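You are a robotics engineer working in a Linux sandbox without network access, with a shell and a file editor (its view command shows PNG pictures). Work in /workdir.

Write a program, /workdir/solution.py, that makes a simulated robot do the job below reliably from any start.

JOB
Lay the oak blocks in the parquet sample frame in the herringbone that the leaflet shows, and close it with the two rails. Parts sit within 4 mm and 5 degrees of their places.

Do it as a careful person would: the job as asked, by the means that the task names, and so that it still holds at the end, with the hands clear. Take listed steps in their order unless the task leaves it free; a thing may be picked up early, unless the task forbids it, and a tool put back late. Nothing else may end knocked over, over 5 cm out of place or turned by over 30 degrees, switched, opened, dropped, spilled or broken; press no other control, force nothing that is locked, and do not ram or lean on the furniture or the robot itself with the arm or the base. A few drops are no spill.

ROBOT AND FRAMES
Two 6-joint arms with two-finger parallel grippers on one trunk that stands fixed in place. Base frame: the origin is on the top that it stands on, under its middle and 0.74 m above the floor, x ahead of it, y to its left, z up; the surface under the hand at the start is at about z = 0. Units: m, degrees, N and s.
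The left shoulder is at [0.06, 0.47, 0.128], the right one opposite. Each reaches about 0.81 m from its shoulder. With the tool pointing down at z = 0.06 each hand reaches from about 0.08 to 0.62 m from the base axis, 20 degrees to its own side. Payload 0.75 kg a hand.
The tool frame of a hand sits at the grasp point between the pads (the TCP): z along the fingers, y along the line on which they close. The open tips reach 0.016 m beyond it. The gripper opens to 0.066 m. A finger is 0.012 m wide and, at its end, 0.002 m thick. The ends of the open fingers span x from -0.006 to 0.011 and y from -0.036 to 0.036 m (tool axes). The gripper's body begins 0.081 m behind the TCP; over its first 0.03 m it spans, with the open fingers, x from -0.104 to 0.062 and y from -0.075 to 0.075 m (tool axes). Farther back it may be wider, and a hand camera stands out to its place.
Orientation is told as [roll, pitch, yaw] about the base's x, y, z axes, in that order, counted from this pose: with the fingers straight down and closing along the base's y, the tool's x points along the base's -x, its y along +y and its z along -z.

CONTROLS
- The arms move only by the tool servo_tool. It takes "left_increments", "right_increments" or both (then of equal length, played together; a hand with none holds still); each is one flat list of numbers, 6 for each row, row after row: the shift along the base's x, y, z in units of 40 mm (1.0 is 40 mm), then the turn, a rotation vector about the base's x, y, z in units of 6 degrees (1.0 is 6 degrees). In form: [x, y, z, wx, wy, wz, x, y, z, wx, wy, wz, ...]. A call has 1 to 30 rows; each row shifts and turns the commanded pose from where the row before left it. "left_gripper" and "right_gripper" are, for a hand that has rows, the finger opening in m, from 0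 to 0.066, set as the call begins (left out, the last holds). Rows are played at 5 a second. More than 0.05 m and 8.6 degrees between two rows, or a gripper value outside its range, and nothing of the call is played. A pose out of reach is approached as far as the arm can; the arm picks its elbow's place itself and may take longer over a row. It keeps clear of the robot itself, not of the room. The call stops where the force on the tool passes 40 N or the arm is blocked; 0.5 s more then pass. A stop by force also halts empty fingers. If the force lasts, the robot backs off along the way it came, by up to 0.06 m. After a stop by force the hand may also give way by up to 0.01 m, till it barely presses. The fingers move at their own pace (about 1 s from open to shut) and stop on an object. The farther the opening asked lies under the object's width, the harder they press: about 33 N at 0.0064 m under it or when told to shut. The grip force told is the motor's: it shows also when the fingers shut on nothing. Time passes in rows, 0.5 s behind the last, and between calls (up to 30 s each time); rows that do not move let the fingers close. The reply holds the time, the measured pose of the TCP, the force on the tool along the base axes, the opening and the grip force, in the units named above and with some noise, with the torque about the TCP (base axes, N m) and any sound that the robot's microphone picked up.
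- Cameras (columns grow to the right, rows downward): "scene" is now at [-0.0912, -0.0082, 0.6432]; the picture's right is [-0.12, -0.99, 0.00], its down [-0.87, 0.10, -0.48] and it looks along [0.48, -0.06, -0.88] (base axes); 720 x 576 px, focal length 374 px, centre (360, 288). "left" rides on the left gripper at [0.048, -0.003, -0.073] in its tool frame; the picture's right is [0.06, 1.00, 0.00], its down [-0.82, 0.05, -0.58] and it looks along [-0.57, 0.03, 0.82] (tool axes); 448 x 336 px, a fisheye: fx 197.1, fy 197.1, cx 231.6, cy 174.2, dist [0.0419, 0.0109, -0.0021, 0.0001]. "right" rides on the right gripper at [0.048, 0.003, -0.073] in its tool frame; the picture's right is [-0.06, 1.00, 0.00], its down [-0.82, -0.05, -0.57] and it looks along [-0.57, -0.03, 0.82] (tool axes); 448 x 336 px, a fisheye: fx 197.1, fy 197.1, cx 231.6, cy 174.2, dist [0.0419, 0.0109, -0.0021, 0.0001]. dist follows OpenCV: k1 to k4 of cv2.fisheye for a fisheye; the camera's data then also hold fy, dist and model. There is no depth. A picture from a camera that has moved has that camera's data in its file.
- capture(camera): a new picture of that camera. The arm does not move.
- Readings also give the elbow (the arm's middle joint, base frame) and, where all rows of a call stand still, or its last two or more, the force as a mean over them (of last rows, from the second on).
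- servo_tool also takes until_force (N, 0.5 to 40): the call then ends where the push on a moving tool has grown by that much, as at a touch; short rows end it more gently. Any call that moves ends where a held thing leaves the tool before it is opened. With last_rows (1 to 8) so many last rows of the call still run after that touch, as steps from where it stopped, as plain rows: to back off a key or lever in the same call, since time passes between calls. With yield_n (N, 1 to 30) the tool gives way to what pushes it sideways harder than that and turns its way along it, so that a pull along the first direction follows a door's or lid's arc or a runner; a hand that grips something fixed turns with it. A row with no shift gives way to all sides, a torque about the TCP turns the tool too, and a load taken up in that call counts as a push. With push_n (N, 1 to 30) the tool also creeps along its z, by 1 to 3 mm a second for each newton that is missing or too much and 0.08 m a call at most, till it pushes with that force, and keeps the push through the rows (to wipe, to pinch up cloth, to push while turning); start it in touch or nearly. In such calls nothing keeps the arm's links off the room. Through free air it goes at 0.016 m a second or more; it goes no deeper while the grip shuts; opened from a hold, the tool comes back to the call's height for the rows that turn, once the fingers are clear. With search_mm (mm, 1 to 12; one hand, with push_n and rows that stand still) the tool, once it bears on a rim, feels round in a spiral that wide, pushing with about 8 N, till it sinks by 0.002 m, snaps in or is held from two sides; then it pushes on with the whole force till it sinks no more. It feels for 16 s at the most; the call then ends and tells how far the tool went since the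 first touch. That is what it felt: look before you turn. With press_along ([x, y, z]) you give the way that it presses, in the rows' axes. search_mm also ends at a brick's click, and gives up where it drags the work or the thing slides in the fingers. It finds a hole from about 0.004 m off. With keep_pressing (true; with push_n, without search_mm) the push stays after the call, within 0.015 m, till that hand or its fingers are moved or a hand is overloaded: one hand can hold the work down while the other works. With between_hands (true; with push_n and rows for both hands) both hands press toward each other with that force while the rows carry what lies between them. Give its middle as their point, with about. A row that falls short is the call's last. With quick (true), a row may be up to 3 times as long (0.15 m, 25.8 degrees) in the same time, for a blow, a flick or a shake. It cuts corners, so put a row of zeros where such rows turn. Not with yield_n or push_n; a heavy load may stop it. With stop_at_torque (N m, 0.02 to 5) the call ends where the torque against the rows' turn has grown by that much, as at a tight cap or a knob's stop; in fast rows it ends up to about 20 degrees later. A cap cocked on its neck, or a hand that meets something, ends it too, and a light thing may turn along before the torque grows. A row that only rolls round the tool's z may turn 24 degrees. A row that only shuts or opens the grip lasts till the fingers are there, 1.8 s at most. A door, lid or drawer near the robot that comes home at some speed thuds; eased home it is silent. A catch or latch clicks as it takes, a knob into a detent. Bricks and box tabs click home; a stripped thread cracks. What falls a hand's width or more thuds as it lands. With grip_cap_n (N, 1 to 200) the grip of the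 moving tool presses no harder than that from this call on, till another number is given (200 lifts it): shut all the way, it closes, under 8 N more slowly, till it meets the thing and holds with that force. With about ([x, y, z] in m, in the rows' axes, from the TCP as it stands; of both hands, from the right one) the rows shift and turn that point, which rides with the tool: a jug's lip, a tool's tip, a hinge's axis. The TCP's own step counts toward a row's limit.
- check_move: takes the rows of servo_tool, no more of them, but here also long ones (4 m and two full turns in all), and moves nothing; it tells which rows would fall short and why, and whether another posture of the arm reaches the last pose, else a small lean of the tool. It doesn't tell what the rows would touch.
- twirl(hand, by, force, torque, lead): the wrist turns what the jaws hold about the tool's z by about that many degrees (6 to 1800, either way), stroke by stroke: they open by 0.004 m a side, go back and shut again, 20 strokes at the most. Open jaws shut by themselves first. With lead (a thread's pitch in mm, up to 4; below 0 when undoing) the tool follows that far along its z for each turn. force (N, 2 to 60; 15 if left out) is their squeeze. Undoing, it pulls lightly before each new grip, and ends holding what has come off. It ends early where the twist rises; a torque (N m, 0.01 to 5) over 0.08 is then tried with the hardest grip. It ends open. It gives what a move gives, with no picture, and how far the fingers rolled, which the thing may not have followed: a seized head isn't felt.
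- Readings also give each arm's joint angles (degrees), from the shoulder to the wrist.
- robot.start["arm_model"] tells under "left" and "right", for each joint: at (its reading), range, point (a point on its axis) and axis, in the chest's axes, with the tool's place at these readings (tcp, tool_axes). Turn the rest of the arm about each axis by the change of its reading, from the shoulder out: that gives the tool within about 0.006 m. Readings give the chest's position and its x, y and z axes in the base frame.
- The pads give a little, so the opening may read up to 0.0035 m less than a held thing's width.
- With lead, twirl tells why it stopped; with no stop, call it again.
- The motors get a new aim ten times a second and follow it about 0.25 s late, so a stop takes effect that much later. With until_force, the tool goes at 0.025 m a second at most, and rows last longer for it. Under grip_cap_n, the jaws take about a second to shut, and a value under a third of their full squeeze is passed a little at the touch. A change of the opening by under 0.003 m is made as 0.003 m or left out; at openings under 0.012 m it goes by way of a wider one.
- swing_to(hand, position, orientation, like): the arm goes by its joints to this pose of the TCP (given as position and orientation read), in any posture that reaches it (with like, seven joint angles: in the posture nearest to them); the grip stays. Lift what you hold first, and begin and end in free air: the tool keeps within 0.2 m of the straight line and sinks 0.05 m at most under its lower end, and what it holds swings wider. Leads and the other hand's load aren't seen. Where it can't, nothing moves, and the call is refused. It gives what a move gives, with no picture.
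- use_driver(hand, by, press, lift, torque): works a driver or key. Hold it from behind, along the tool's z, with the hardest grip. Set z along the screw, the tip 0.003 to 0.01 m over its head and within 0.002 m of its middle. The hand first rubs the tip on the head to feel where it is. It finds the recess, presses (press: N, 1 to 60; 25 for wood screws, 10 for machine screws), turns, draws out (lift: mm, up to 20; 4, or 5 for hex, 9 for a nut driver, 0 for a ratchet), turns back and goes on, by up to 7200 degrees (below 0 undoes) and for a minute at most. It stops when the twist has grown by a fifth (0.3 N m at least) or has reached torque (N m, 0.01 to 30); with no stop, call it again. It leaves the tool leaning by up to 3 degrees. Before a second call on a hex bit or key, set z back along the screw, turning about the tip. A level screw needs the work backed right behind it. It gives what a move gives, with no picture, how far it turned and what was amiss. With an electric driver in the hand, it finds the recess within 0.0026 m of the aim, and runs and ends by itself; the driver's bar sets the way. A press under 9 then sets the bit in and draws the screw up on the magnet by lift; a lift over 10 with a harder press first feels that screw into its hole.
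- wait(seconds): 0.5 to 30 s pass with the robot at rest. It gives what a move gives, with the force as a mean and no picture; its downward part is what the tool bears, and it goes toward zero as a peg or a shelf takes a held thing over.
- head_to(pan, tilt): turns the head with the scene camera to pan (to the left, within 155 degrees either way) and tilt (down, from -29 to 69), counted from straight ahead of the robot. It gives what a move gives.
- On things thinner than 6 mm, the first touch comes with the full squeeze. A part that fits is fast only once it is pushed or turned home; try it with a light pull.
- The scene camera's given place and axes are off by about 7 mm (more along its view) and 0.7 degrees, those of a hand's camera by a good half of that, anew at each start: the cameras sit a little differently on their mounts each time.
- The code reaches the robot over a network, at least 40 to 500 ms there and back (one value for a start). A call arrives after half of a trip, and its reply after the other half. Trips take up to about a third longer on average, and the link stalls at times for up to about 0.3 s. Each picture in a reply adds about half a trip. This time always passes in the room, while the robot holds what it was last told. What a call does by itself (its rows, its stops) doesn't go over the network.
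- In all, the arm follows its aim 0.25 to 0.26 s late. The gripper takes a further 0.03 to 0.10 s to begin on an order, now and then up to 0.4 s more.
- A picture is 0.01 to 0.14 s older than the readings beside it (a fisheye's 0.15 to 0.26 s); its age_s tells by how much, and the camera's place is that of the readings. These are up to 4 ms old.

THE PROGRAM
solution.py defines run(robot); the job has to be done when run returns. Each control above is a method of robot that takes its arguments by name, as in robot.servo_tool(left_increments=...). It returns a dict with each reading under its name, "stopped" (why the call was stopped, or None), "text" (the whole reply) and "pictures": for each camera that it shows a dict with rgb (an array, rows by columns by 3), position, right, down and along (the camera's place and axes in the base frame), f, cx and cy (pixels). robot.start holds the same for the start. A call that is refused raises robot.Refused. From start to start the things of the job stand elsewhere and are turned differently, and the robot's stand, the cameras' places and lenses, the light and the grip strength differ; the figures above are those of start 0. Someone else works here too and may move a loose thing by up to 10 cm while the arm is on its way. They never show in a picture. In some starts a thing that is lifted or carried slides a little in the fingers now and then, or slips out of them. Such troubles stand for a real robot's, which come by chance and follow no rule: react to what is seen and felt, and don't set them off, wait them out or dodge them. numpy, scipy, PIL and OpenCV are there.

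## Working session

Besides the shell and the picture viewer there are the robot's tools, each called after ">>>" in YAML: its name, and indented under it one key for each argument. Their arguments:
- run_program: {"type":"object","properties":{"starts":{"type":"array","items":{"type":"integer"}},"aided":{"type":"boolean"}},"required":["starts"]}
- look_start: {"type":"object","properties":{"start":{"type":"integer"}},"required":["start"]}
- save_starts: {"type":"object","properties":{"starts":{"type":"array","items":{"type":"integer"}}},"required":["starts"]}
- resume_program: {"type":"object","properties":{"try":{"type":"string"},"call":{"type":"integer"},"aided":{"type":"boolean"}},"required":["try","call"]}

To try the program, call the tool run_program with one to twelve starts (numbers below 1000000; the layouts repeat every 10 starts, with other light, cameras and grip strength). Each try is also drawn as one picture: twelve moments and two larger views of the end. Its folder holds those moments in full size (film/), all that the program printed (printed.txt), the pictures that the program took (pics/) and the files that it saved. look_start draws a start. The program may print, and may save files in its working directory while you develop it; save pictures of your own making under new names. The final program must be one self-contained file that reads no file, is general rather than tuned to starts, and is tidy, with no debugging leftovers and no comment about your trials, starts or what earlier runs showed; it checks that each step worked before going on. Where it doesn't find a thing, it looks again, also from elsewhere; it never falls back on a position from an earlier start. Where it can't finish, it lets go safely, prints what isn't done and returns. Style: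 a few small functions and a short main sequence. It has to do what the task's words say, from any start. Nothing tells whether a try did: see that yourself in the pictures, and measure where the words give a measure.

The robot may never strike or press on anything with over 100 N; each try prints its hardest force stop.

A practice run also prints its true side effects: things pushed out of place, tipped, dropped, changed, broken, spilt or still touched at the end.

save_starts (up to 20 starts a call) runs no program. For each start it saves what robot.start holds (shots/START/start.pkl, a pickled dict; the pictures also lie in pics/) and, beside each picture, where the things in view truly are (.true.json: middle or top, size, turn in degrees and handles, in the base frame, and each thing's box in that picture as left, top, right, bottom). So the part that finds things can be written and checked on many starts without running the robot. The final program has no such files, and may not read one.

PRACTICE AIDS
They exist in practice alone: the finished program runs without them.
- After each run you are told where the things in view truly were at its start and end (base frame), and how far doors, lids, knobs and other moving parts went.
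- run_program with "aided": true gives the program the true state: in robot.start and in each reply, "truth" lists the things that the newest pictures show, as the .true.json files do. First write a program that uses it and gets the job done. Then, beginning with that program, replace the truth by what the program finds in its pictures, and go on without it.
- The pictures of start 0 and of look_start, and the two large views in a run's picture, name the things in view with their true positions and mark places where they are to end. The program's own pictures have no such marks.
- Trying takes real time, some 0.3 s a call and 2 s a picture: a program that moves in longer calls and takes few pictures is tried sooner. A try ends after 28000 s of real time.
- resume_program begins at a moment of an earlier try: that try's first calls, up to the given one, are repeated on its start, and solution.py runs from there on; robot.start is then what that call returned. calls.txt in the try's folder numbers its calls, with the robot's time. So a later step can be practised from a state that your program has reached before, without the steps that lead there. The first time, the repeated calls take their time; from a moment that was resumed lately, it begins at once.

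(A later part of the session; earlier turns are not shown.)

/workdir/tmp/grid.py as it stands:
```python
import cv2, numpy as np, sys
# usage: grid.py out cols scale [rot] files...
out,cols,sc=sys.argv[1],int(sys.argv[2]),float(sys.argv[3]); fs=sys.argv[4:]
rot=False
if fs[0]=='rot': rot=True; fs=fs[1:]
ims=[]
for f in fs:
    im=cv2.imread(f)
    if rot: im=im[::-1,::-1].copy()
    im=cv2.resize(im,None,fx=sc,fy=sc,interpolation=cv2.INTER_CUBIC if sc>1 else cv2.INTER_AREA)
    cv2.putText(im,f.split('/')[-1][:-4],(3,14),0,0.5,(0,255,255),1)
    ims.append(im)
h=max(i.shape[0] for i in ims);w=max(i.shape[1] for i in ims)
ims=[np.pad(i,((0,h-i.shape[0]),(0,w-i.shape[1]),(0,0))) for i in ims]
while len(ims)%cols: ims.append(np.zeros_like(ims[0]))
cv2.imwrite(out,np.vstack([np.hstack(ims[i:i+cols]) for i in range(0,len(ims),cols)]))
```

```bash
cd /workdir; ls runs; sed -e 's/cmd //; s/None//; s/  */ /g' runs/00*_start4/printed.txt | head -100 | cut -c1-140; tail -1 runs/00*_start4/printed.txt
```

```text
002_start1
003_start1
004_start1
004_start4
 left [0.25 0.55 0.3 ] [0, 0, 0] err [ 0.5 1.8 -0.2] [-0.5 0.7 0. ] F [0.8, -0.7, -6.1] 2.2 
 right [ 0.25 -0.55 0.3 ] [0, 0, 0] err [ 3. -1.8 -0.8] [0.2 0.4 0. ] F [2.1, 0.9, -5.6] 4.5 
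 right [ 0.3 -0.3 0.15] [0, 0, 0] err [-3.1 -0.2 0.6] [-0.8 0.1 -0.2] F [-6.9, -5.9, -2.6] 12.2 
 right [ 0.3 -0.06 0.15] [0, 0, 0] err [ 0.5 -5.1 -3.9] [-0.9 -0.4 0. ] F [-6.2, -12.5, -3.5] 14.8 
 right [ 0.3 -0.06 0.09] [0, 0, 0] err [ 2. -2. 0.2] [-0.6 -0.6 -0.2] F [1.5, 2.0, 5.4] 16.2 
step right [ 0.302 -0.06 0.09 ] [0, 0, 0] err [-0.2 -2.2 -1.3] [-0.7 -0.5 -0.2] F [-2.7, -3.1, 2.5] 17.4 
step right [ 0.304 -0.06 0.09 ] [0, 0, 0] err [-2. -2.5 -2. ] [-0.8 -0.5 -0.1] F [-5.9, -8.4, -0.9] 18.2 
step right [ 0.306 -0.06 0.09 ] [0, 0, 0] err [-2.7 -2.5 -2.4] [-0.9 -0.4 0. ] F [-6.6, -11.9, -2.8] 19.1 
step right [ 0.308 -0.06 0.09 ] [0, 0, 0] err [-3.6 -2.5 -2.5] [-0.9 -0.4 0. ] F [-6.9, -11.3, -2.3] 19.9 
step right [ 0.31 -0.06 0.09] [0, 0, 0] err [-3.3 -1.7 -2.4] [-0.9 -0.4 0. ] F [-8.4, -12.0, -1.9] 20.7 
step right [ 0.308 -0.06 0.09 ] [0, 0, 0] err [-1. -1.4 -2.4] [-0.9 -0.4 0. ] F [-3.2, -6.0, -0.1] 21.8 
step right [ 0.306 -0.06 0.09 ] [0, 0, 0] err [ 1. -1.4 -2.4] [-0.9 -0.4 -0.1] F [0.6, 1.8, 1.4] 22.6 
step right [ 0.304 -0.06 0.09 ] [0, 0, 0] err [ 1. -0.6 -2.8] [-0.9 -0.4 -0.2] F [0.9, 0.8, 0.3] 23.4 
step right [ 0.302 -0.06 0.09 ] [0, 0, 0] err [ 1.4 0. -3.3] [-1. -0.4 -0.2] F [4.5, 7.7, 2.8] 24.3 
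step right [ 0.3 -0.06 0.09] [0, 0, 0] err [ 1.7 -1.2 -5.2] [-1.3 -0.2 -0.2] F [5.0, 10.0, 2.3] 25.1 
step right [ 0.298 -0.06 0.09 ] [0, 0, 0] err [ 1.8 -0.3 -5.4] [-1.3 -0.2 -0.1] F [5.7, 9.7, 1.3] 26.1 
step right [ 0.296 -0.06 0.09 ] [0, 0, 0] err [ 1. -0.5 -7.2] [-1.5 -0.1 -0.1] F [6.9, 11.3, 1.4] 26.9 
step right [ 0.294 -0.06 0.09 ] [0, 0, 0] err [ 1.6 -1.6 -9.6] [-1.8 0. -0.1] F [8.3, 12.8, 0.2] 27.8 
step right [ 0.292 -0.06 0.09 ] [0, 0, 0] err [ 1. -1.8 -10.8] [-2. 0.1 -0.1] F [7.8, 14.2, -1.7] 28.6 
step right [ 0.29 -0.06 0.09] [0, 0, 0] err [ 0.8 -1.6 -10.3] [-2. 0.1 -0.1] F [9.2, 14.6, -0.3] 29.5 
step right [ 0.292 -0.06 0.09 ] [0, 0, 0] err [ -1.2 -1.6 -10.2] [-1.9 0.1 -0.1] F [2.2, 6.0, -2.1] 30.5 
step right [ 0.294 -0.06 0.09 ] [0, 0, 0] err [ -2.4 -1.8 -10.2] [-1.9 0.1 0. ] F [1.4, 3.7, -3.1] 31.3 
step right [ 0.296 -0.06 0.09 ] [0, 0, 0] err [-3.5 -1.8 -9.7] [-1.9 0.1 0. ] F [-2.0, -3.3, -5.2] 32.2 
step right [ 0.298 -0.06 0.09 ] [0, 0, 0] err [-3.1 -2.9 -9.2] [-1.8 0. 0. ] F [-2.8, -4.6, -5.4] 33.0 
step right [ 0.3 -0.06 0.09] [0, 0, 0] err [-4.3 -2.9 -8.5] [-1.7 0. 0.1] F [-1.2, -2.2, -4.2] 34.0 
step right [ 0.3 -0.058 0.09 ] [0, 0, 0] err [-3.2 -3.7 -6.2] [-1.5 -0.1 0. ] F [-3.9, -6.4, -3.3] 35.1 
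step right [ 0.3 -0.056 0.09 ] [0, 0, 0] err [-1.8 -3.4 -2.2] [-1. -0.4 0. ] F [-6.6, -11.6, -2.9] 35.9 
step right [ 0.3 -0.054 0.09 ] [0, 0, 0] err [-0.7 -3.1 -2. ] [-1. -0.5 0. ] F [-7.5, -12.7, -2.5] 36.7 
step right [ 0.3 -0.052 0.09 ] [0, 0, 0] err [ 0.3 -3.6 -2.5] [-1. -0.4 -0.1] F [-6.5, -13.7, -2.3] 37.6 
step right [ 0.3 -0.05 0.09] [0, 0, 0] err [ 1.3 -3.8 -2.4] [-1. -0.4 -0.1] F [-7.4, -13.8, -2.3] 38.4 
step right [ 0.3 -0.052 0.09 ] [0, 0, 0] err [ 1.3 -1.7 -2.4] [-1. -0.4 -0.1] F [-2.4, -4.4, -0.3] 39.4 
step right [ 0.3 -0.054 0.09 ] [0, 0, 0] err [ 0.6 -1.1 -5.2] [-1.2 -0.3 -0.1] F [4.2, 7.4, 2.6] 40.3 
step right [ 0.3 -0.056 0.09 ] [0, 0, 0] err [-0.1 -0.2 -6.8] [-1.4 -0.2 -0.1] F [4.4, 9.4, 2.6] 41.1 
step right [ 0.3 -0.058 0.09 ] [0, 0, 0] err [-1. 0.5 -8.8] [-1.7 -0.1 0. ] F [6.0, 12.6, 0.7] 41.9 
step right [ 0.3 -0.06 0.09] [0, 0, 0] err [ -1.5 -0.1 -12.5] [-2. 0.1 0. ] F [8.6, 15.3, -0.7] 42.8 
step right [ 0.3 -0.062 0.09 ] [0, 0, 0] err [ -2.5 -0.3 -11.3] [-2. 0.1 0. ] F [8.2, 15.1, -1.4] 43.8 
step right [ 0.3 -0.064 0.09 ] [0, 0, 0] err [ -1.8 -0.5 -11.1] [-2. 0.1 0. ] F [9.1, 14.9, -0.1] 44.6 
step right [ 0.3 -0.066 0.09 ] [0, 0, 0] err [ -2. 0.9 -10.6] [-2. 0.1 0. ] F [8.2, 15.3, -0.3] 45.5 
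step right [ 0.3 -0.068 0.09 ] [0, 0, 0] err [ -1.1 0.3 -10.1] [-2. 0.1 0. ] F [9.2, 14.6, -0.8] 46.3 
step right [ 0.3 -0.07 0.09] [0, 0, 0] err [-2.2 -0.1 -9.7] [-2. 0.1 0. ] F [8.2, 15.3, -0.7] 47.1 
step right [ 0.3 -0.068 0.09 ] [0, 0, 0] err [-2.1 -2.1 -9.7] [-2. 0.1 0. ] F [2.6, 7.6, -2.4] 48.2 
step right [ 0.3 -0.066 0.09 ] [0, 0, 0] err [-2. -4.1 -9.5] [-1.9 0.1 0. ] F [-3.6, -4.8, -3.0] 49.0 
step right [ 0.3 -0.064 0.09 ] [0, 0, 0] err [-0.3 -3. -6. ] [-1.4 -0.2 0. ] F [-5.8, -9.0, -2.7] 49.8 
step right [ 0.3 -0.062 0.09 ] [0, 0, 0] err [ 0.6 -3.7 -3.5] [-1.1 -0.4 0. ] F [-5.7, -11.2, -3.7] 50.7 
step right [ 0.3 -0.06 0.09] [0, 0, 0] err [ 0.7 -4.1 -1.6] [-1. -0.5 -0.2] F [-7.3, -12.8, -3.0] 51.5 
step right [ 0.3 -0.06 0.092] [0, 0, 0] err [ 0.8 -3. -1.9] [-1. -0.5 -0.1] F [-7.0, -12.1, -1.4] 52.5 
step right [ 0.3 -0.06 0.094] [0, 0, 0] err [ 0.6 -3.2 -3.5] [-1.1 -0.4 -0.1] F [-3.3, -6.5, -1.8] 53.4 
step right [ 0.3 -0.06 0.096] [0, 0, 0] err [ 0.5 -3.7 -4.2] [-1.3 -0.3 -0.2] F [-5.9, -10.8, -1.9] 54.2 
step right [ 0.3 -0.06 0.098] [0, 0, 0] err [-0.3 -3.7 -5.8] [-1.4 -0.2 -0.1] F [-4.8, -9.1, -3.0] 55.0 
step right [ 0.3 -0.06 0.1 ] [0, 0, 0] err [ 0. -2.8 -5.8] [-1.3 -0.3 -0.1] F [-4.6, -9.1, -3.1] 55.9 
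step right [ 0.3 -0.06 0.098] [0, 0, 0] err [ 0. -2.7 -3.7] [-1.3 -0.3 -0.1] F [-2.5, -5.0, -1.6] 56.9 
step right [ 0.3 -0.06 0.096] [0, 0, 0] err [-0.3 -1.7 -1.8] [-1.1 -0.4 -0.1] F [3.0, 4.8, 2.4] 57.7 
step right [ 0.3 -0.06 0.094] [0, 0, 0] err [ 0.1 -1.1 0.2] [-1. -0.5 -0.1] F [0.3, 0.7, 3.5] 58.5 
step right [ 0.3 -0.06 0.092] [0, 0, 0] err [ 0.4 -0.6 1.9] [-0.8 -0.6 -0.1] F [2.2, 2.4, 5.3] 59.4 
step right [ 0.3 -0.06 0.09] [0, 0, 0] err [0.8 0.5 3.1] [-0.6 -0.7 -0.1] F [1.7, 2.1, 4.5] 60.2 
step right [ 0.3 -0.06 0.088] [0, 0, 0] err [0.7 0.5 2.6] [-0.6 -0.7 -0.1] F [1.8, 1.4, 3.7] 61.2 
step right [ 0.3 -0.06 0.086] [0, 0, 0] err [0.7 0.1 2.8] [-0.6 -0.7 -0.1] F [1.6, 1.5, 4.3] 62.1 
step right [ 0.3 -0.06 0.084] [0, 0, 0] err [ 0.4 -0.1 2.6] [-0.6 -0.7 -0.1] F [1.1, 2.9, 5.9] 62.9 
step right [ 0.3 -0.06 0.082] [0, 0, 0] err [ 0.2 -0.3 3. ] [-0.6 -0.7 -0.1] F [1.6, 3.2, 5.1] 63.8 
step right [ 0.3 -0.06 0.08] [0, 0, 0] err [ 0.3 -0.5 3. ] [-0.6 -0.7 -0.1] F [0.8, 2.0, 4.5] 64.6 
step right [ 0.3 -0.06 0.082] [0, 0, 0] err [-0.2 -0.9 0.4] [-0.6 -0.7 -0.1] F [0.3, -0.4, 1.9] 65.6 
step right [ 0.3 -0.06 0.084] [0, 0, 0] err [-0.5 -1.4 -1.7] [-0.8 -0.6 -0.1] F [-1.5, -2.8, -0.8] 66.5 
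step right [ 0.3 -0.06 0.086] [0, 0, 0] err [-0.9 -2.5 -3.7] [-1.1 -0.4 -0.1] F [-2.8, -4.3, -1.4] 67.3 
step right [ 0.3 -0.06 0.088] [0, 0, 0] err [-1.6 -3.3 -5.7] [-1.4 -0.3 -0.1] F [-4.8, -7.1, -2.8] 68.1 
step right [ 0.3 -0.06 0.09] [0, 0, 0] err [-1.7 -4.1 -7. ] [-1.5 -0.2 -0.1] F [-4.5, -7.4, -4.0] 69.0 
yaw right [ 0.3 -0.06 0.09] [0, 0, 1] err [-1.3 -3.5 -6. ] [-1.5 -0.2 -0.2] F [-5.0, -8.9, -3.6] 70.0 
yaw right [ 0.3 -0.06 0.09] [0, 0, 2] err [-1.1 -3.2 -5.6] [-1.4 -0.2 -0.3] F [-4.4, -6.5, -3.2] 70.8 
yaw right [ 0.3 -0.06 0.09] [0, 0, 3] err [-1.1 -3.2 -5.5] [-1.4 -0.2 -0.2] F [-2.1, -3.6, -2.2] 71.7 
yaw right [ 0.3 -0.06 0.09] [0, 0, 2] err [-0.9 -3. -5.3] [-1.4 -0.2 0.1] F [-4.9, -8.9, -3.6] 72.7 
yaw right [ 0.3 -0.06 0.09] [0, 0, 1] err [-0.9 -2.5 -4.8] [-1.3 -0.3 0.3] F [-1.5, -3.2, -1.2] 73.5 
yaw right [ 0.3 -0.06 0.09] [0, 0, 0] err [-0.8 -2.4 -4.7] [-1.3 -0.3 0.4] F [-2.0, -1.8, -0.7] 74.3 
yaw right [ 0.3 -0.06 0.09] [0, 0, -1] err [-0.8 -2.3 -4.6] [-1.3 -0.3 0.1] F [-2.1, -3.6, -0.2] 75.4 
yaw right [ 0.3 -0.06 0.09] [0, 0, -2] err [-0.7 -2.3 -4.6] [-1.2 -0.3 0.4] F [-1.9, -3.6, -1.5] 76.2 
yaw right [ 0.3 -0.06 0.09] [0, 0, -3] err [-0.6 -2.2 -4.5] [-1.2 -0.4 0.2] F [-2.3, -2.5, -0.7] 77.1 
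yaw right [ 0.3 -0.06 0.09] [0, 0, -2] err [-0.6 -2.1 -4.4] [-1.2 -0.4 -0.2] F [-1.4, -2.1, -0.4] 78.1 
yaw right [ 0.3 -0.06 0.09] [0, 0, -1] err [-0.6 -2.1 -4.4] [-1.2 -0.4 -0.3] F [3.3, 5.5, 0.8] 78.9 
yaw right [ 0.3 -0.06 0.09] [0, 0, 0] err [-0.2 -1.9 -4.4] [-1.1 -0.4 -0.2] F [2.8, 6.1, 1.6] 79.8 
grip right [ 0.3 -0.06 0.09] [0, 0, 0] err [-0.4 -2.2 -4.3] [-1.2 -0.3 -0.2] F [-3.8, -5.4, -1.1] 82.0 
grip right [ 0.3 -0.06 0.09] [0, 0, 0] err [-0.2 -1.8 -4.4] [-1.1 -0.4 -0.1] F [2.6, 5.0, 2.0] 84.2 
grip right [ 0.3 -0.06 0.09] [0, 0, 0] err [-0.4 -2.1 -4.3] [-1.2 -0.3 -0.1] F [-4.2, -5.9, -0.9] 86.6 
grip right [ 0.3 -0.06 0.09] [0, 0, 0] err [-0.3 -2. -4.1] [-1.1 -0.3 -0.1] F [-2.6, -6.0, -1.4] 89.5 
 right [ 0.33 -0.06 0.1 ] [0, 0, 45] err [-1.4 -2.1 -1.8] [-0.3 0. 0. ] F [-9.4, -11.9, -3.3] 92.0 
 right [ 0.33 -0.06 0.1 ] [0, 0, 90] err [-1.3 -1.1 -1.9] [ 0.5 -0.1 -0.2] F [-4.7, -6.2, -0.3] 94.5 
 right [0.25 0. 0.07] [0, 0, 90] err [-1.9 -3.1 -3.3] [0.5 0.4 0.1] F [-5.6, -13.1, 0.1] 96.3 
 right [ 0.36 -0.1 0.07] [0, 0, 90] err [-0.9 -3.9 -9.9] [ 1. 0.9 -0.3] F [10.4, 14.0, -2.6] 98.3 
 right [ 0.33 -0.06 0.1 ] [0, 0, 0] err [ 0.7 -3.1 -2.3] [-0.8 -0.4 0.1] F [-8.4, -13.6, -1.7] 102.0 
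 right [ 0.33 -0.06 0.1 ] [0, 0, -80] err [-1.1 -2.3 -1.7] [-0.7 -1.7 0. ] F [-8.6, -12.1, -1.7] 105.4 
 right [ 0.3 -0.1 0.1] [10, 0, 0] err [-1.2 0.4 -8.1] [-1.8 0.2 -0.2] F [7.5, 12.7, 0.0] 108.8 
 right [ 0.3 -0.1 0.1] [0, 15, 0] err [-1.2 -1.2 -1.7] [-1. -0.8 0.1] F [-8.7, -10.2, -2.2] 110.5 
 right [ 0.36 -0.28 0.1 ] [0, 0, 0] err [-3.4 1.5 -5.6] [-0.8 0.8 0.1] F [9.6, 6.8, 0.1] 112.9 
 right [ 0.4 -0.42 0.1 ] [0, 0, 0] err [-4.3 -2.3 -1.8] [-0.4 0.7 0.2] F [0.2, -0.7, -1.2] 114.9 
 right [ 0.25 -0.42 0.1 ] [0, 0, 0] err [3.7 1.5 2.2] [-0.1 -0.5 -0.1] F [8.2, 0.9, -1.4] 117.1 
 right [ 0.2 -0.3 0.1] [0, 0, 0] err [-3.3 -4.9 -1.4] [-0.9 -0.2 -0.1] F [-4.3, -6.3, -1.4] 119.2 
 right [ 0.25 -0.55 0.3 ] [0, 0, 0] err [-1.5 1.2 -0.4] [-0.1 -0.3 0.1] F [-5.0, 2.7, -8.3] 122.4 
 left [0.3 0.3 0.15] [0, 0, 0] err [-2.1 3. -1. ] [0.3 0.3 0. ] F [-6.4, 5.2, -2.7] 125.2 
 left [0.3 0.06 0.15] [0, 0, 0] err [-3.4 2.8 -0.7] [ 0.5 -0.1 -0.1] F [-7.1, 12.6, -4.6] 127.9 
 left [0.3 0.06 0.09] [0, 0, 0] err [-1.4 0.3 4.2] [ 0.1 -0.3 -0.2] F [0.6, -2.0, 4.4] 129.3 
step left [0.302 0.06 0.09 ] [0, 0, 0] err [-2.4 1.5 0.9] [ 0.3 -0.2 0. ] F [-3.4, 4.4, 1.5] 130.3 
step left [0.304 0.06 0.09 ] [0, 0, 0] err [-2.4 2.1 -0.4] [ 0.5 -0.1 0.1] F [-5.4, 8.1, 0.2] 131.2 
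step left [0.306 0.06 0.09 ] [0, 0, 0] err [-2.5 3.7 -1.3] [0.6 0. 0.1] F [-5.6, 9.1, 0.4] 132.0 
real 197.92977952957153
```

```bash
cd /workdir; cat > tmp/kin.py <<'E'
import numpy as np, pickle
from scipy.spatial.transform import Rotation as Rot
R0=np.diag([-1.,1,-1])
def ori(o): return Rot.from_euler('xyz',o,degrees=True).as_matrix()@R0
def rv(w): return Rot.from_rotvec(w).as_matrix()
J6=[0,1,3,4,5,6]
class Kin:
    def __init__(s,start,name):
        m=start['arm_model'][name];c=np.array(start['chest position']);A=np.array(start['chest axes']).T
        c=np.array([0,0,0.128]);A=np.eye(3)
        s.at=np.radians(m['at'])[J6];s.pt=np.array(m['point'])[J6]@A.T+c;s.ax=np.array(m['axis'])[J6]@A.T
        s.ax/=np.linalg.norm(s.ax,axis=1)[:,None]
        s.p=A@m['tcp']+c;s.R=Rot.from_matrix(A@np.array(m['tool_axes']).T).as_matrix()
    def fk(s,q):
        R=np.eye(3);t=np.zeros(3);ax=[];pt=[]
        for a,p,d in zip(s.ax,s.pt,q-s.at):
            ax.append(R@a);pt.append(R@p+t)
            Q=rv(a*d);t=t+R@(p-Q@p);R=R@Q
        p=R@s.p+t;ax=np.array(ax);pt=np.array(pt)
        return p,R@s.R,np.vstack([np.cross(ax,p-pt).T,ax.T]),ax,pt
    def ik(s,p,R,q):
        for i in range(30):
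            p0,R1,J,_,_=s.fk(q);e=np.r_[p-p0,Rot.from_matrix(R@R1.T).as_rotvec()]
            q=q+np.linalg.solve(J.T@J+1e-7*np.eye(6),J.T@e)
            if np.abs(e).max()<1e-6:break
        return q
E
cat > tmp/an1.py <<'E'
import sys; sys.path.insert(0,'tmp')
from kin import *
np.set_printoptions(linewidth=200,suppress=True,precision=2)
import matplotlib
E
python3 tmp/an1.py; cat > tmp/an1.py <<'E'
import sys; sys.path.insert(0,'tmp')
from kin import *
import cv2
np.set_printoptions(linewidth=200,suppress=True,precision=2)
img=np.full((6*150,1400,3),255,np.uint8)
for k,(run,n) in enumerate([('004_start4','right'),('004_start1','left')]):
    L=pickle.load(open(f'runs/{run}/log.pkl','rb'));st=L[0][1]
    K=Kin(st,n);E=[];prev=None;fe=[]
    for l in L:
        if l[0]=='move' and l[1]==n:
            r=l[4];q=np.radians(r[n+'_joint angles'])[J6]
            p,R,J,_,_=K.fk(q);fe.append(p-r[n+'_position'])
            qm=K.ik(np.array(r[n+'_position']),ori(r[n+'_orientation']),q);qc=K.ik(l[2],ori(l[3]),q)
            tau=J.T@np.r_[r[n+'_wrist_force'],r[n+'_wrist_torque']]
            if prev is not None: E.append((np.degrees(qm-qc),np.degrees(qm-prev),tau))
            prev=qm
    print('fk err mm',np.abs(fe).max(0)*1000)
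    for j in range(6):
        y0=150*j+75
        for v in(-1,-.5,0,.5,1): cv2.line(img,(700*k,int(y0-v*60)),(700*k+690,int(y0-v*60)),(200,200,200) if v else (0,0,0))
        for i,(e,d,t) in enumerate(E):
            col=(0,0,255) if d[j]>0.08 else (255,0,0) if d[j]<-0.08 else (0,160,0)
            cv2.circle(img,(700*k+7*i,int(y0-e[j]*60)),3,col,-1)
        e=np.array([x[0][j] for x in E]);t=np.array([x[2][j] for x in E])
        A=np.c_[e,np.ones_like(e)];c=np.linalg.lstsq(A,t,rcond=None)[0]
        print(n,j,'tau=%.2f*deg+%.2f'%tuple(c),'res',(A@c-t).std().round(3))
cv2.imwrite('tmp/a.png',img)
E
python3 tmp/an1.py
```

```text
fk err mm [0.66 0.67 0.7 ]
right 0 tau=0.32*deg+-0.06 res 0.272
right 1 tau=-0.25*deg+0.42 res 1.171
right 2 tau=4.51*deg+0.06 res 1.959
right 3 tau=0.06*deg+0.09 res 0.126
right 4 tau=-2.33*deg+1.03 res 1.623
right 5 tau=0.03*deg+-0.01 res 0.029
fk err mm [0.56 0.63 0.81]
left 0 tau=0.57*deg+-0.13 res 0.242
left 1 tau=0.16*deg+0.47 res 1.06
left 2 tau=4.70*deg+-2.81 res 1.94
left 3 tau=-0.02*deg+0.03 res 0.121
left 4 tau=-0.91*deg+-0.36 res 1.633
left 5 tau=0.07*deg+-0.01 res 0.023Traceback (most recent call last):
  File "/workdir/tmp/an1.py", line 4, in <module>
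    import matplotlib
ModuleNotFoundError: No module named 'matplotlib'
```

View /workdir/tmp/a.png

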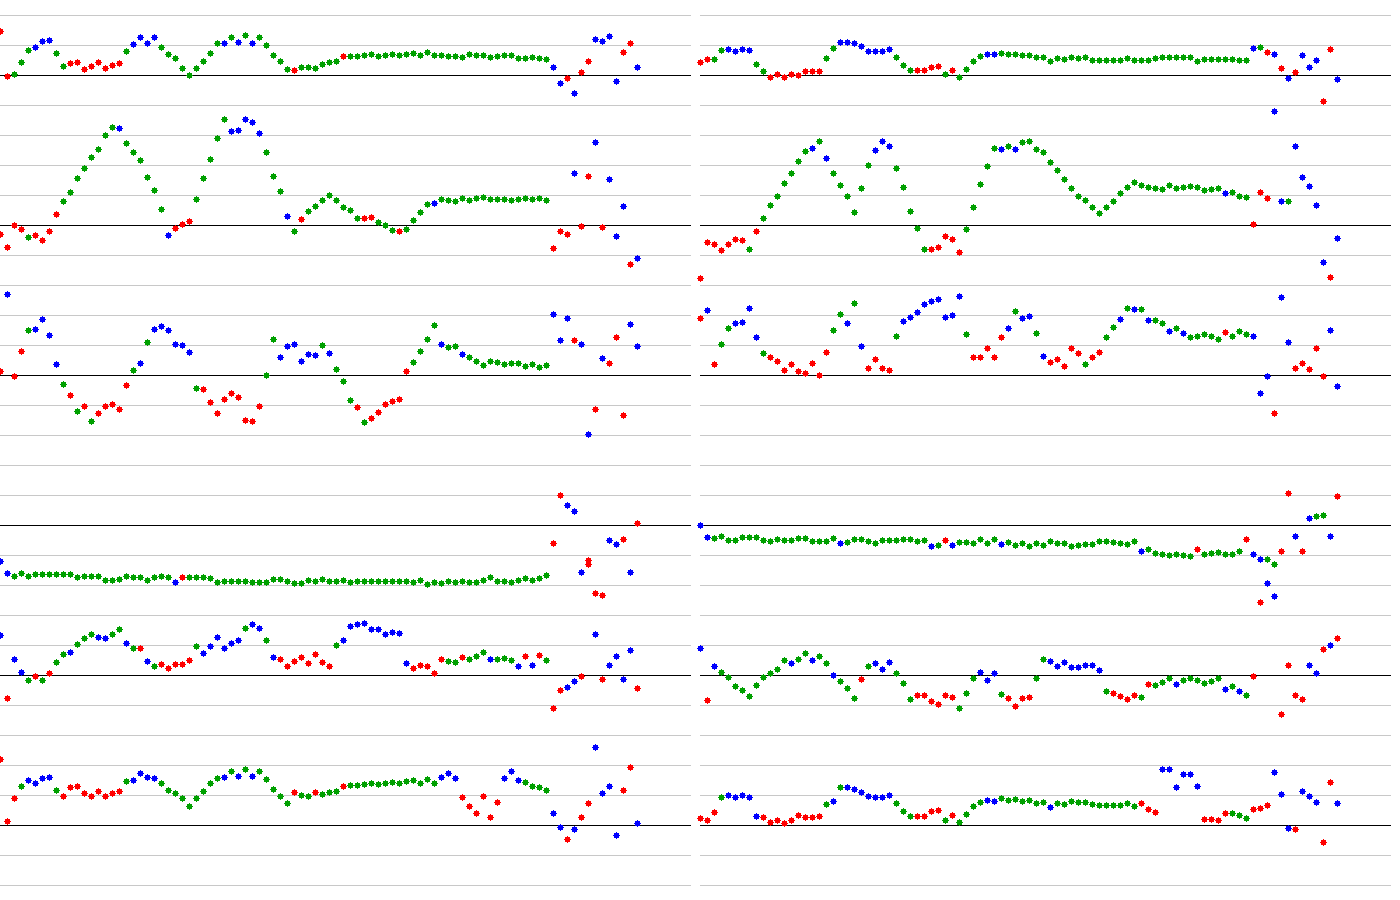

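```bash
cd /workdir
cat > tmp/col.py <<'E'
import numpy as np,pickle,json,cv2
np.set_printoptions(linewidth=200,suppress=True,precision=2)
for i in range(20):
    d=pickle.load(open(f'shots/{i}/start.pkl','rb'));p=d['pictures']['scene'];T=json.load(open(f'shots/{i}/pics/000_scene.true.json'))['things']
    R=np.c_[p['right'],p['down'],p['along']];im=cv2.blur(p['rgb'].astype(np.float32),(3,3))
    def at(X):
        c=(np.array(X)-p['position'])@R;u,v=(c[:2]/c[2]*p['f']+[p['cx'],p['cy']]).round().astype(int);return im[v,u]
    def f(c): return np.array([c.mean(),np.log(c[0]/c[1]),np.log(c[1]/c[2])])
    o={}
    for t in T:
        k='light' if 'light' in t['name'] else 'dark' if 'dark' in t['name'] else 'rail' if 'rail' in t['name'] else 'leaf'
        o.setdefault(k,[]).append(f(at(np.array(t['centre'])+[0,0,0.01])))
    print(i,p['f'],d['pictures']['left']['f'],*[(k[0]+str(np.median(o[k],0))) for k in('light','dark','rail')],'B',f(at([0.31,0,0.01])),'T',f(at([0.12,0.1,0])),np.ptp(np.array(o['dark']),axis=0))
E
python3 tmp/col.py; python3 - <<'E'
import json,numpy as np
for i in range(10):
    T=json.load(open(f'/workdir/shots/{i}/pics/000_scene.true.json'))['things']
    print(i,len(T),[(t['centre'][:2],t['yaw']) for t in T if 'rail' in t['name'] or 'leaf' in t['name']], 'rmax',max(np.hypot(t['centre'][0]-.06,abs(t['centre'][1])-.47) for t in T[:-1]).round(3),'rmin',min(np.hypot(t['centre'][0]-.06,abs(t['centre'][1])-.47) for t in T[:-1]).round(3))
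E
cd /workdir; python3 tmp/grid.py tmp/a.png 1 2 runs/004_start4/pics/$(ls runs/004_start4/pics | grep scene.png | sed -n 2p)
```

```text
0 374.0 197.1 l[154.41   0.19   0.33] d[71.37  0.28  0.25] r[88.85  0.42  0.5 ] B [122.81   0.23   0.37] T [95.22 -0.14  0.18] [32.85  0.05  0.09]
1 374.1 197.1 l[113.59   0.17   0.38] d[55.59  0.23  0.31] r[57.91  0.17  0.4 ] B [102.19   0.19   0.4 ] T [67.   -0.2   0.24] [19.63  0.21  0.09]
2 316.0 197.1 l[110.19   0.16   0.35] d[58.26  0.23  0.3 ] r[70.48  0.37  0.53] B [109.07   0.16   0.33] T [69.63 -0.23  0.18] [22.26  0.05  0.05]
3 277.3 197.1 l[135.63   0.17   0.37] d[62.85  0.27  0.3 ] r[87.    0.39  0.55] B [119.     0.19   0.4 ] T [88.78 -0.16  0.2 ] [28.33  0.05  0.07]
4 359.6 197.1 l[116.74   0.17   0.32] d[62.19  0.27  0.28] r[74.89  0.4   0.49] B [120.85   0.17   0.32] T [63.37 -0.24  0.14] [19.81  0.05  0.05]
5 342.5 197.1 l[126.63   0.15   0.28] d[58.52  0.24  0.22] r[60.81  0.39  0.51] B [116.3    0.16   0.26] T [72.56 -0.24  0.14] [19.41  0.07  0.12]
6 340.7 197.1 l[137.04   0.18   0.38] d[64.    0.3   0.32] r[77.96  0.43  0.57] B [118.89   0.19   0.36] T [78.07 -0.18  0.23] [17.74  0.04  0.09]
7 277.9 197.1 l[149.96   0.17   0.35] d[74.78  0.3   0.32] r[93.91  0.42  0.55] B [144.22   0.17   0.36] T [92.19 -0.19  0.2 ] [22.26  0.04  0.1 ]
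8 356.1 197.1 l[135.78   0.13   0.21] d[64.15  0.21  0.12] r[84.67  0.31  0.32] B [130.78   0.13   0.17] T [87.81 -0.24  0.05] [58.7   0.32  0.35]
9 350.3 197.1 l[129.93   0.21   0.38] d[58.74  0.33  0.34] r[59.76  0.47  0.66] B [125.15   0.21   0.34] T [80.11 -0.14  0.2 ] [27.07  0.07  0.07]
10 275.0 197.1 l[143.59   0.15   0.32] d[66.11  0.19  0.24] r[56.61  0.18  0.36] B [136.81   0.15   0.32] T [89.81 -0.18  0.16] [44.07  0.29  0.27]
11 271.3 197.1 l[141.22   0.16   0.32] d[61.    0.27  0.25] r[81.39  0.41  0.5 ] B [134.89   0.16   0.3 ] T [83.04 -0.2   0.16] [39.15  0.23  0.21]
12 363.0 197.1 l[112.74   0.08   0.31] d[56.    0.14  0.22] r[65.26  0.27  0.46] B [106.07   0.06   0.28] T [69.11 -0.32  0.13] [14.7   0.04  0.09]
13 297.8 197.1 l[114.48   0.17   0.34] d[64.85  0.21  0.27] r[53.46  0.16  0.39] B [109.52   0.19   0.34] T [78.81 -0.12  0.19] [25.67  0.46  0.17]
14 286.4 197.1 l[100.37   0.2    0.33] d[50.74  0.3   0.27] r[62.59  0.44  0.48] B [98.67  0.19  0.32] T [64.52 -0.18  0.16] [14.37  0.06  0.08]
15 344.1 197.1 l[123.74   0.17   0.34] d[60.85  0.27  0.29] r[79.37  0.39  0.5 ] B [114.52   0.19   0.34] T [75.74 -0.17  0.18] [12.93  0.09  0.11]
16 373.1 197.1 l[134.11   0.18   0.37] d[68.74  0.28  0.29] r[79.74  0.39  0.48] B [128.96   0.16   0.34] T [77.48 -0.19  0.19] [18.48  0.02  0.03]
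17 309.9 197.1 l[126.11   0.17   0.29] d[56.81  0.29  0.27] r[52.22  0.42  0.56] B [123.19   0.16   0.26] T [74.81 -0.2   0.12] [49.89  0.06  0.29]
18 276.1 197.1 l[141.78   0.14   0.3 ] d[78.59  0.27  0.24] r[97.19  0.3   0.45] B [142.48   0.16   0.33] T [86.96 -0.2   0.17] [38.63  0.42  0.15]
19 285.7 197.1 l[120.96   0.19   0.33] d[61.33  0.26  0.27] r[40.93  0.09  0.35] B [115.56   0.22   0.35] T [78.37 -0.18  0.22] [24.81  0.23  0.1 ]
0 15 [([0.293, 0.145], -2.0), ([0.417, -0.322], -1.0), ([0.587, 0.013], -97.0)] rmax 0.412 rmin 0.163
1 14 [([0.238, 0.222], 3.0), ([0.32, -0.211], 6.0)] rmax 0.415 rmin 0.199
2 14 [([0.335, 0.232], 1.0), ([0.452, -0.189], 11.0)] rmax 0.458 rmin 0.173
3 15 [([0.305, 0.133], -3.0), ([0.372, -0.303], 3.0), ([0.62, -0.018], -91.0)] rmax 0.531 rmin 0.187
4 14 [([0.286, 0.22], 0.0), ([0.399, -0.21], 0.0)] rmax 0.454 rmin 0.176
5 15 [([0.332, 0.226], -9.0), ([0.338, -0.218], -1.0), ([0.59, 0.072], -93.0)] rmax 0.471 rmin 0.189
6 14 [([0.268, 0.217], -3.0), ([0.402, -0.221], 1.0)] rmax 0.443 rmin 0.201
7 15 [([0.292, 0.229], 2.0), ([0.367, -0.206], 1.0), ([0.602, 0.098], -101.0)] rmax 0.475 rmin 0.196
8 15 [([0.324, 0.22], 6.0), ([0.392, -0.207], -3.0), ([0.616, 0.061], -95.0)] rmax 0.467 rmin 0.182
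9 15 [([0.411, 0.238], 2.0), ([0.429, -0.213], 5.0), ([0.633, 0.065], -91.0)] rmax 0.45 rmin 0.176
```

View /workdir/tmp/a.png

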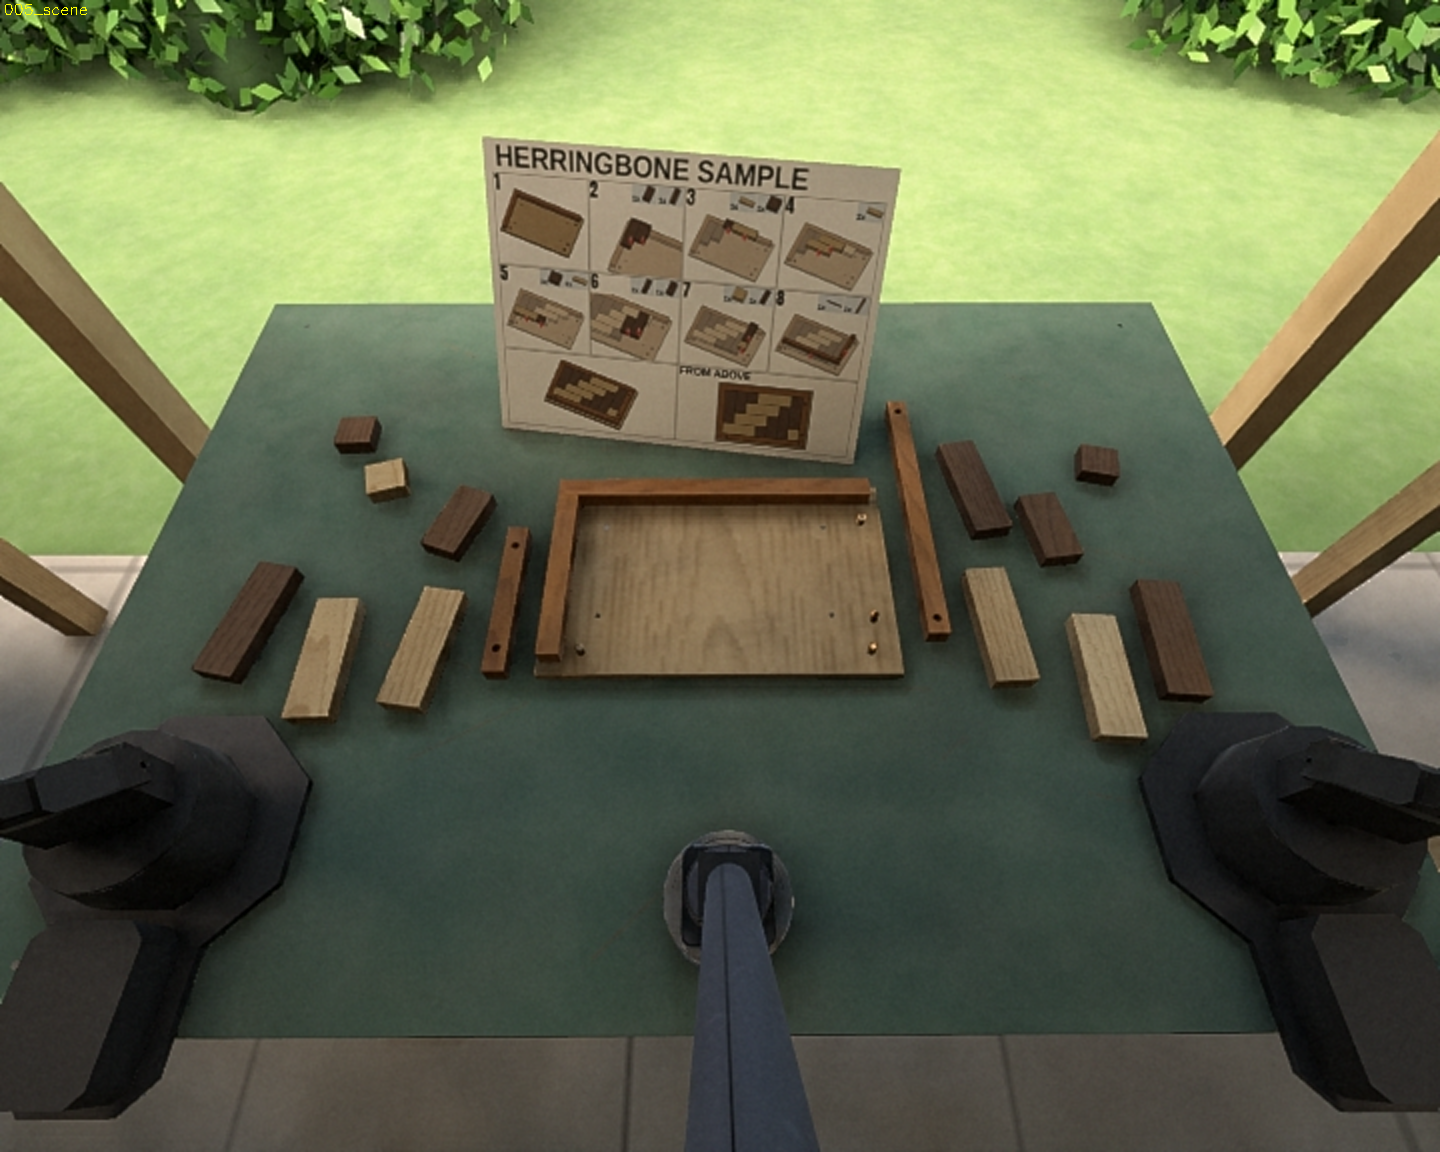

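```bash
cd /workdir; cat > tmp/fing.py <<'E'
import pickle,cv2,numpy as np
L=pickle.load(open('runs/004_start4/log.pkl','rb'))
ims=[]
for l in L:
    if l[0]=='cap' and l[5]=='grip' and l[1]=='right':
        im=l[3]['rgb'][:,:,::-1].astype(float);im=(255*(im/255)**0.6).astype(np.uint8)
        im=cv2.resize(im,None,fx=1.75,fy=1.75,interpolation=cv2.INTER_CUBIC)
        for x in range(0,448,50): cv2.putText(im,str(x),(int(x*1.75),10),0,0.35,(0,255,255));cv2.line(im,(int(x*1.75),0),(int(x*1.75),20),(0,255,255))
        for y in range(0,336,50): cv2.putText(im,str(y),(0,int(y*1.75)),0,0.35,(0,255,255));cv2.line(im,(0,int(y*1.75)),(20,int(y*1.75)),(0,255,255))
        ims.append(im);print(l[2]['right_grip_width'])
cv2.imwrite('tmp/a.png',np.vstack([np.hstack(ims[:2]),np.hstack(ims[2:])]))
E
python3 tmp/fing.py
```

```text
0.042
0.022
0.0
0.0661
```

View /workdir/tmp/a.png

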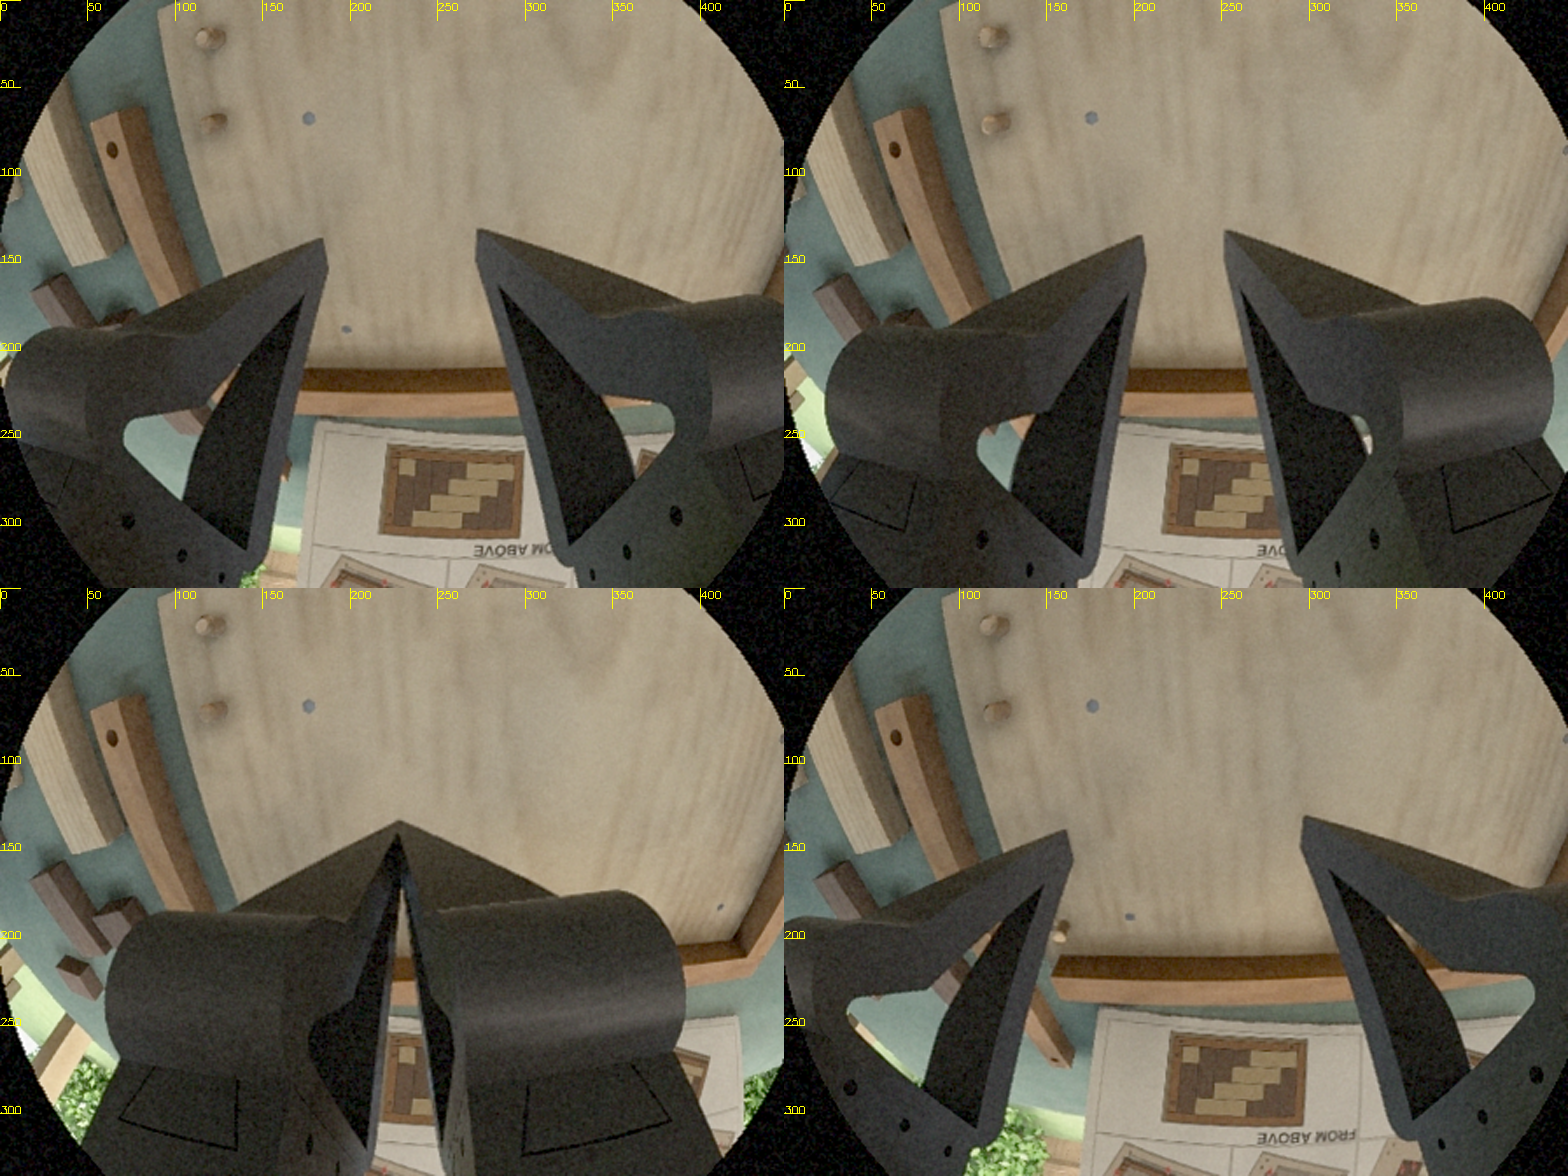

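```bash
cd /workdir; cat > tmp/tri.py <<'E'
import sys; sys.path.insert(0,'tmp')
from kin import *
import cv2
np.set_printoptions(linewidth=200,suppress=True,precision=1)
L=pickle.load(open('runs/004_start4/log.pkl','rb'))
l=[l for l in L if l[0]=='cap' and l[5]=='grip' and l[1]=='right'][0]
p=l[3];r=l[2];Rt=ori(r['right_orientation']);Rc=Rt.T@np.c_[p['right'],p['down'],p['along']];pc=Rt.T@(p['position']-np.array(r['right_position']))
print(pc*1000,Rc*1000)
K=np.array([[p['f'],0,p['cx']],[0,p['f'],p['cy']],[0,0,1]])
def ray(x,y):
    x=(x%784)/1.75-.2;y=(y%588)/1.75-.2
    n=cv2.fisheye.undistortPoints(np.array([[[x,y]]]),K,p['dist'])[0,0];d=Rc@np.r_[n,1];return d/np.linalg.norm(d)
def tri(name,obs,side=1):
    A=0;b=0
    for g,x,y in obs:
        d=ray(x,y);o=pc-[0,side*g/2,0];M=np.eye(3)-np.outer(d,d);A=A+M;b=b+M@o
    print(name,np.linalg.solve(A,b)*1000)
tri('tip near R',[(.042,478,229),(.022,1226,230),(.066,1304,815),(0,400,820)])
tri('tip near L',[(.042,322,238),(.022,1142,236),(.066,1067,830),(0,400,820)],-1)
tri('tip far R',[(.042,476,261),(.022,1224,262),(.066,1301,846)])
tri('tip far L',[(.042,328,268),(.022,1145,266),(.066,1073,860)],-1)
tri('knee R',[(.042,592,319),(.022,1317,321),(.066,1446,902),(0,437,912)])
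tri('outer end R',[(.042,692,302),(.022,1421,305),(.066,1530,887),(0,559,894)])
tri('outer end L',[(.042,135,326),(.022,947,328),(.066,842,916),(0,237,912)],-1)
tri('back low R',[(.042,564,566),(.022,1295,573),(.066,1408,1140)])
tri('back low L',[(.042,268,560),(.022,1097,570),(.066,1001,1140)],-1)
tri('hole R',[(.042,676,516),(.022,1375,538),(.066,1537,1074)])
tri('hole L',[(.042,128,522),(.022,982,538),(.066,850,1087)],-1)
tri('cyl top R',[(.022,1490,297),(0,620,890)])
tri('cyl out R',[(.022,1553,385),(0,686,1000)])
tri('win apex R',[(.042,499,286),(.022,1242,288),(.066,1330,870)])
E
python3 tmp/tri.py
```

```text
[ 46.9   3.6 -73.1] [[ -60.3 -815.8 -575.1]
 [ 998.2  -48.5  -35.9]
 [   1.3 -576.2  817.4]]
tip near R [10.4 -0.1 13.1]
tip near L [10.5 -0.4 12.4]
tip far R [ 1.7 -0.7 11.2]
tip far L [ 0.3 -1.1 13.6]
knee R [ 19.8   6.3 -39.5]
outer end R [ 23.6  20.2 -42.3]
outer end L [ 25.8 -15.7 -45. ]
back low R [-19.2   6.7 -61.2]
back low L [-25.6  -7.9 -57.9]
hole R [ 14.2   7.6 -65.2]
hole L [ 14.2  -8.1 -65.3]
cyl top R [ 30.4  21.7 -50.7]
cyl out R [ 27.7  23.4 -61.1]
win apex R [ 3.1  2.2 -4.6]
```

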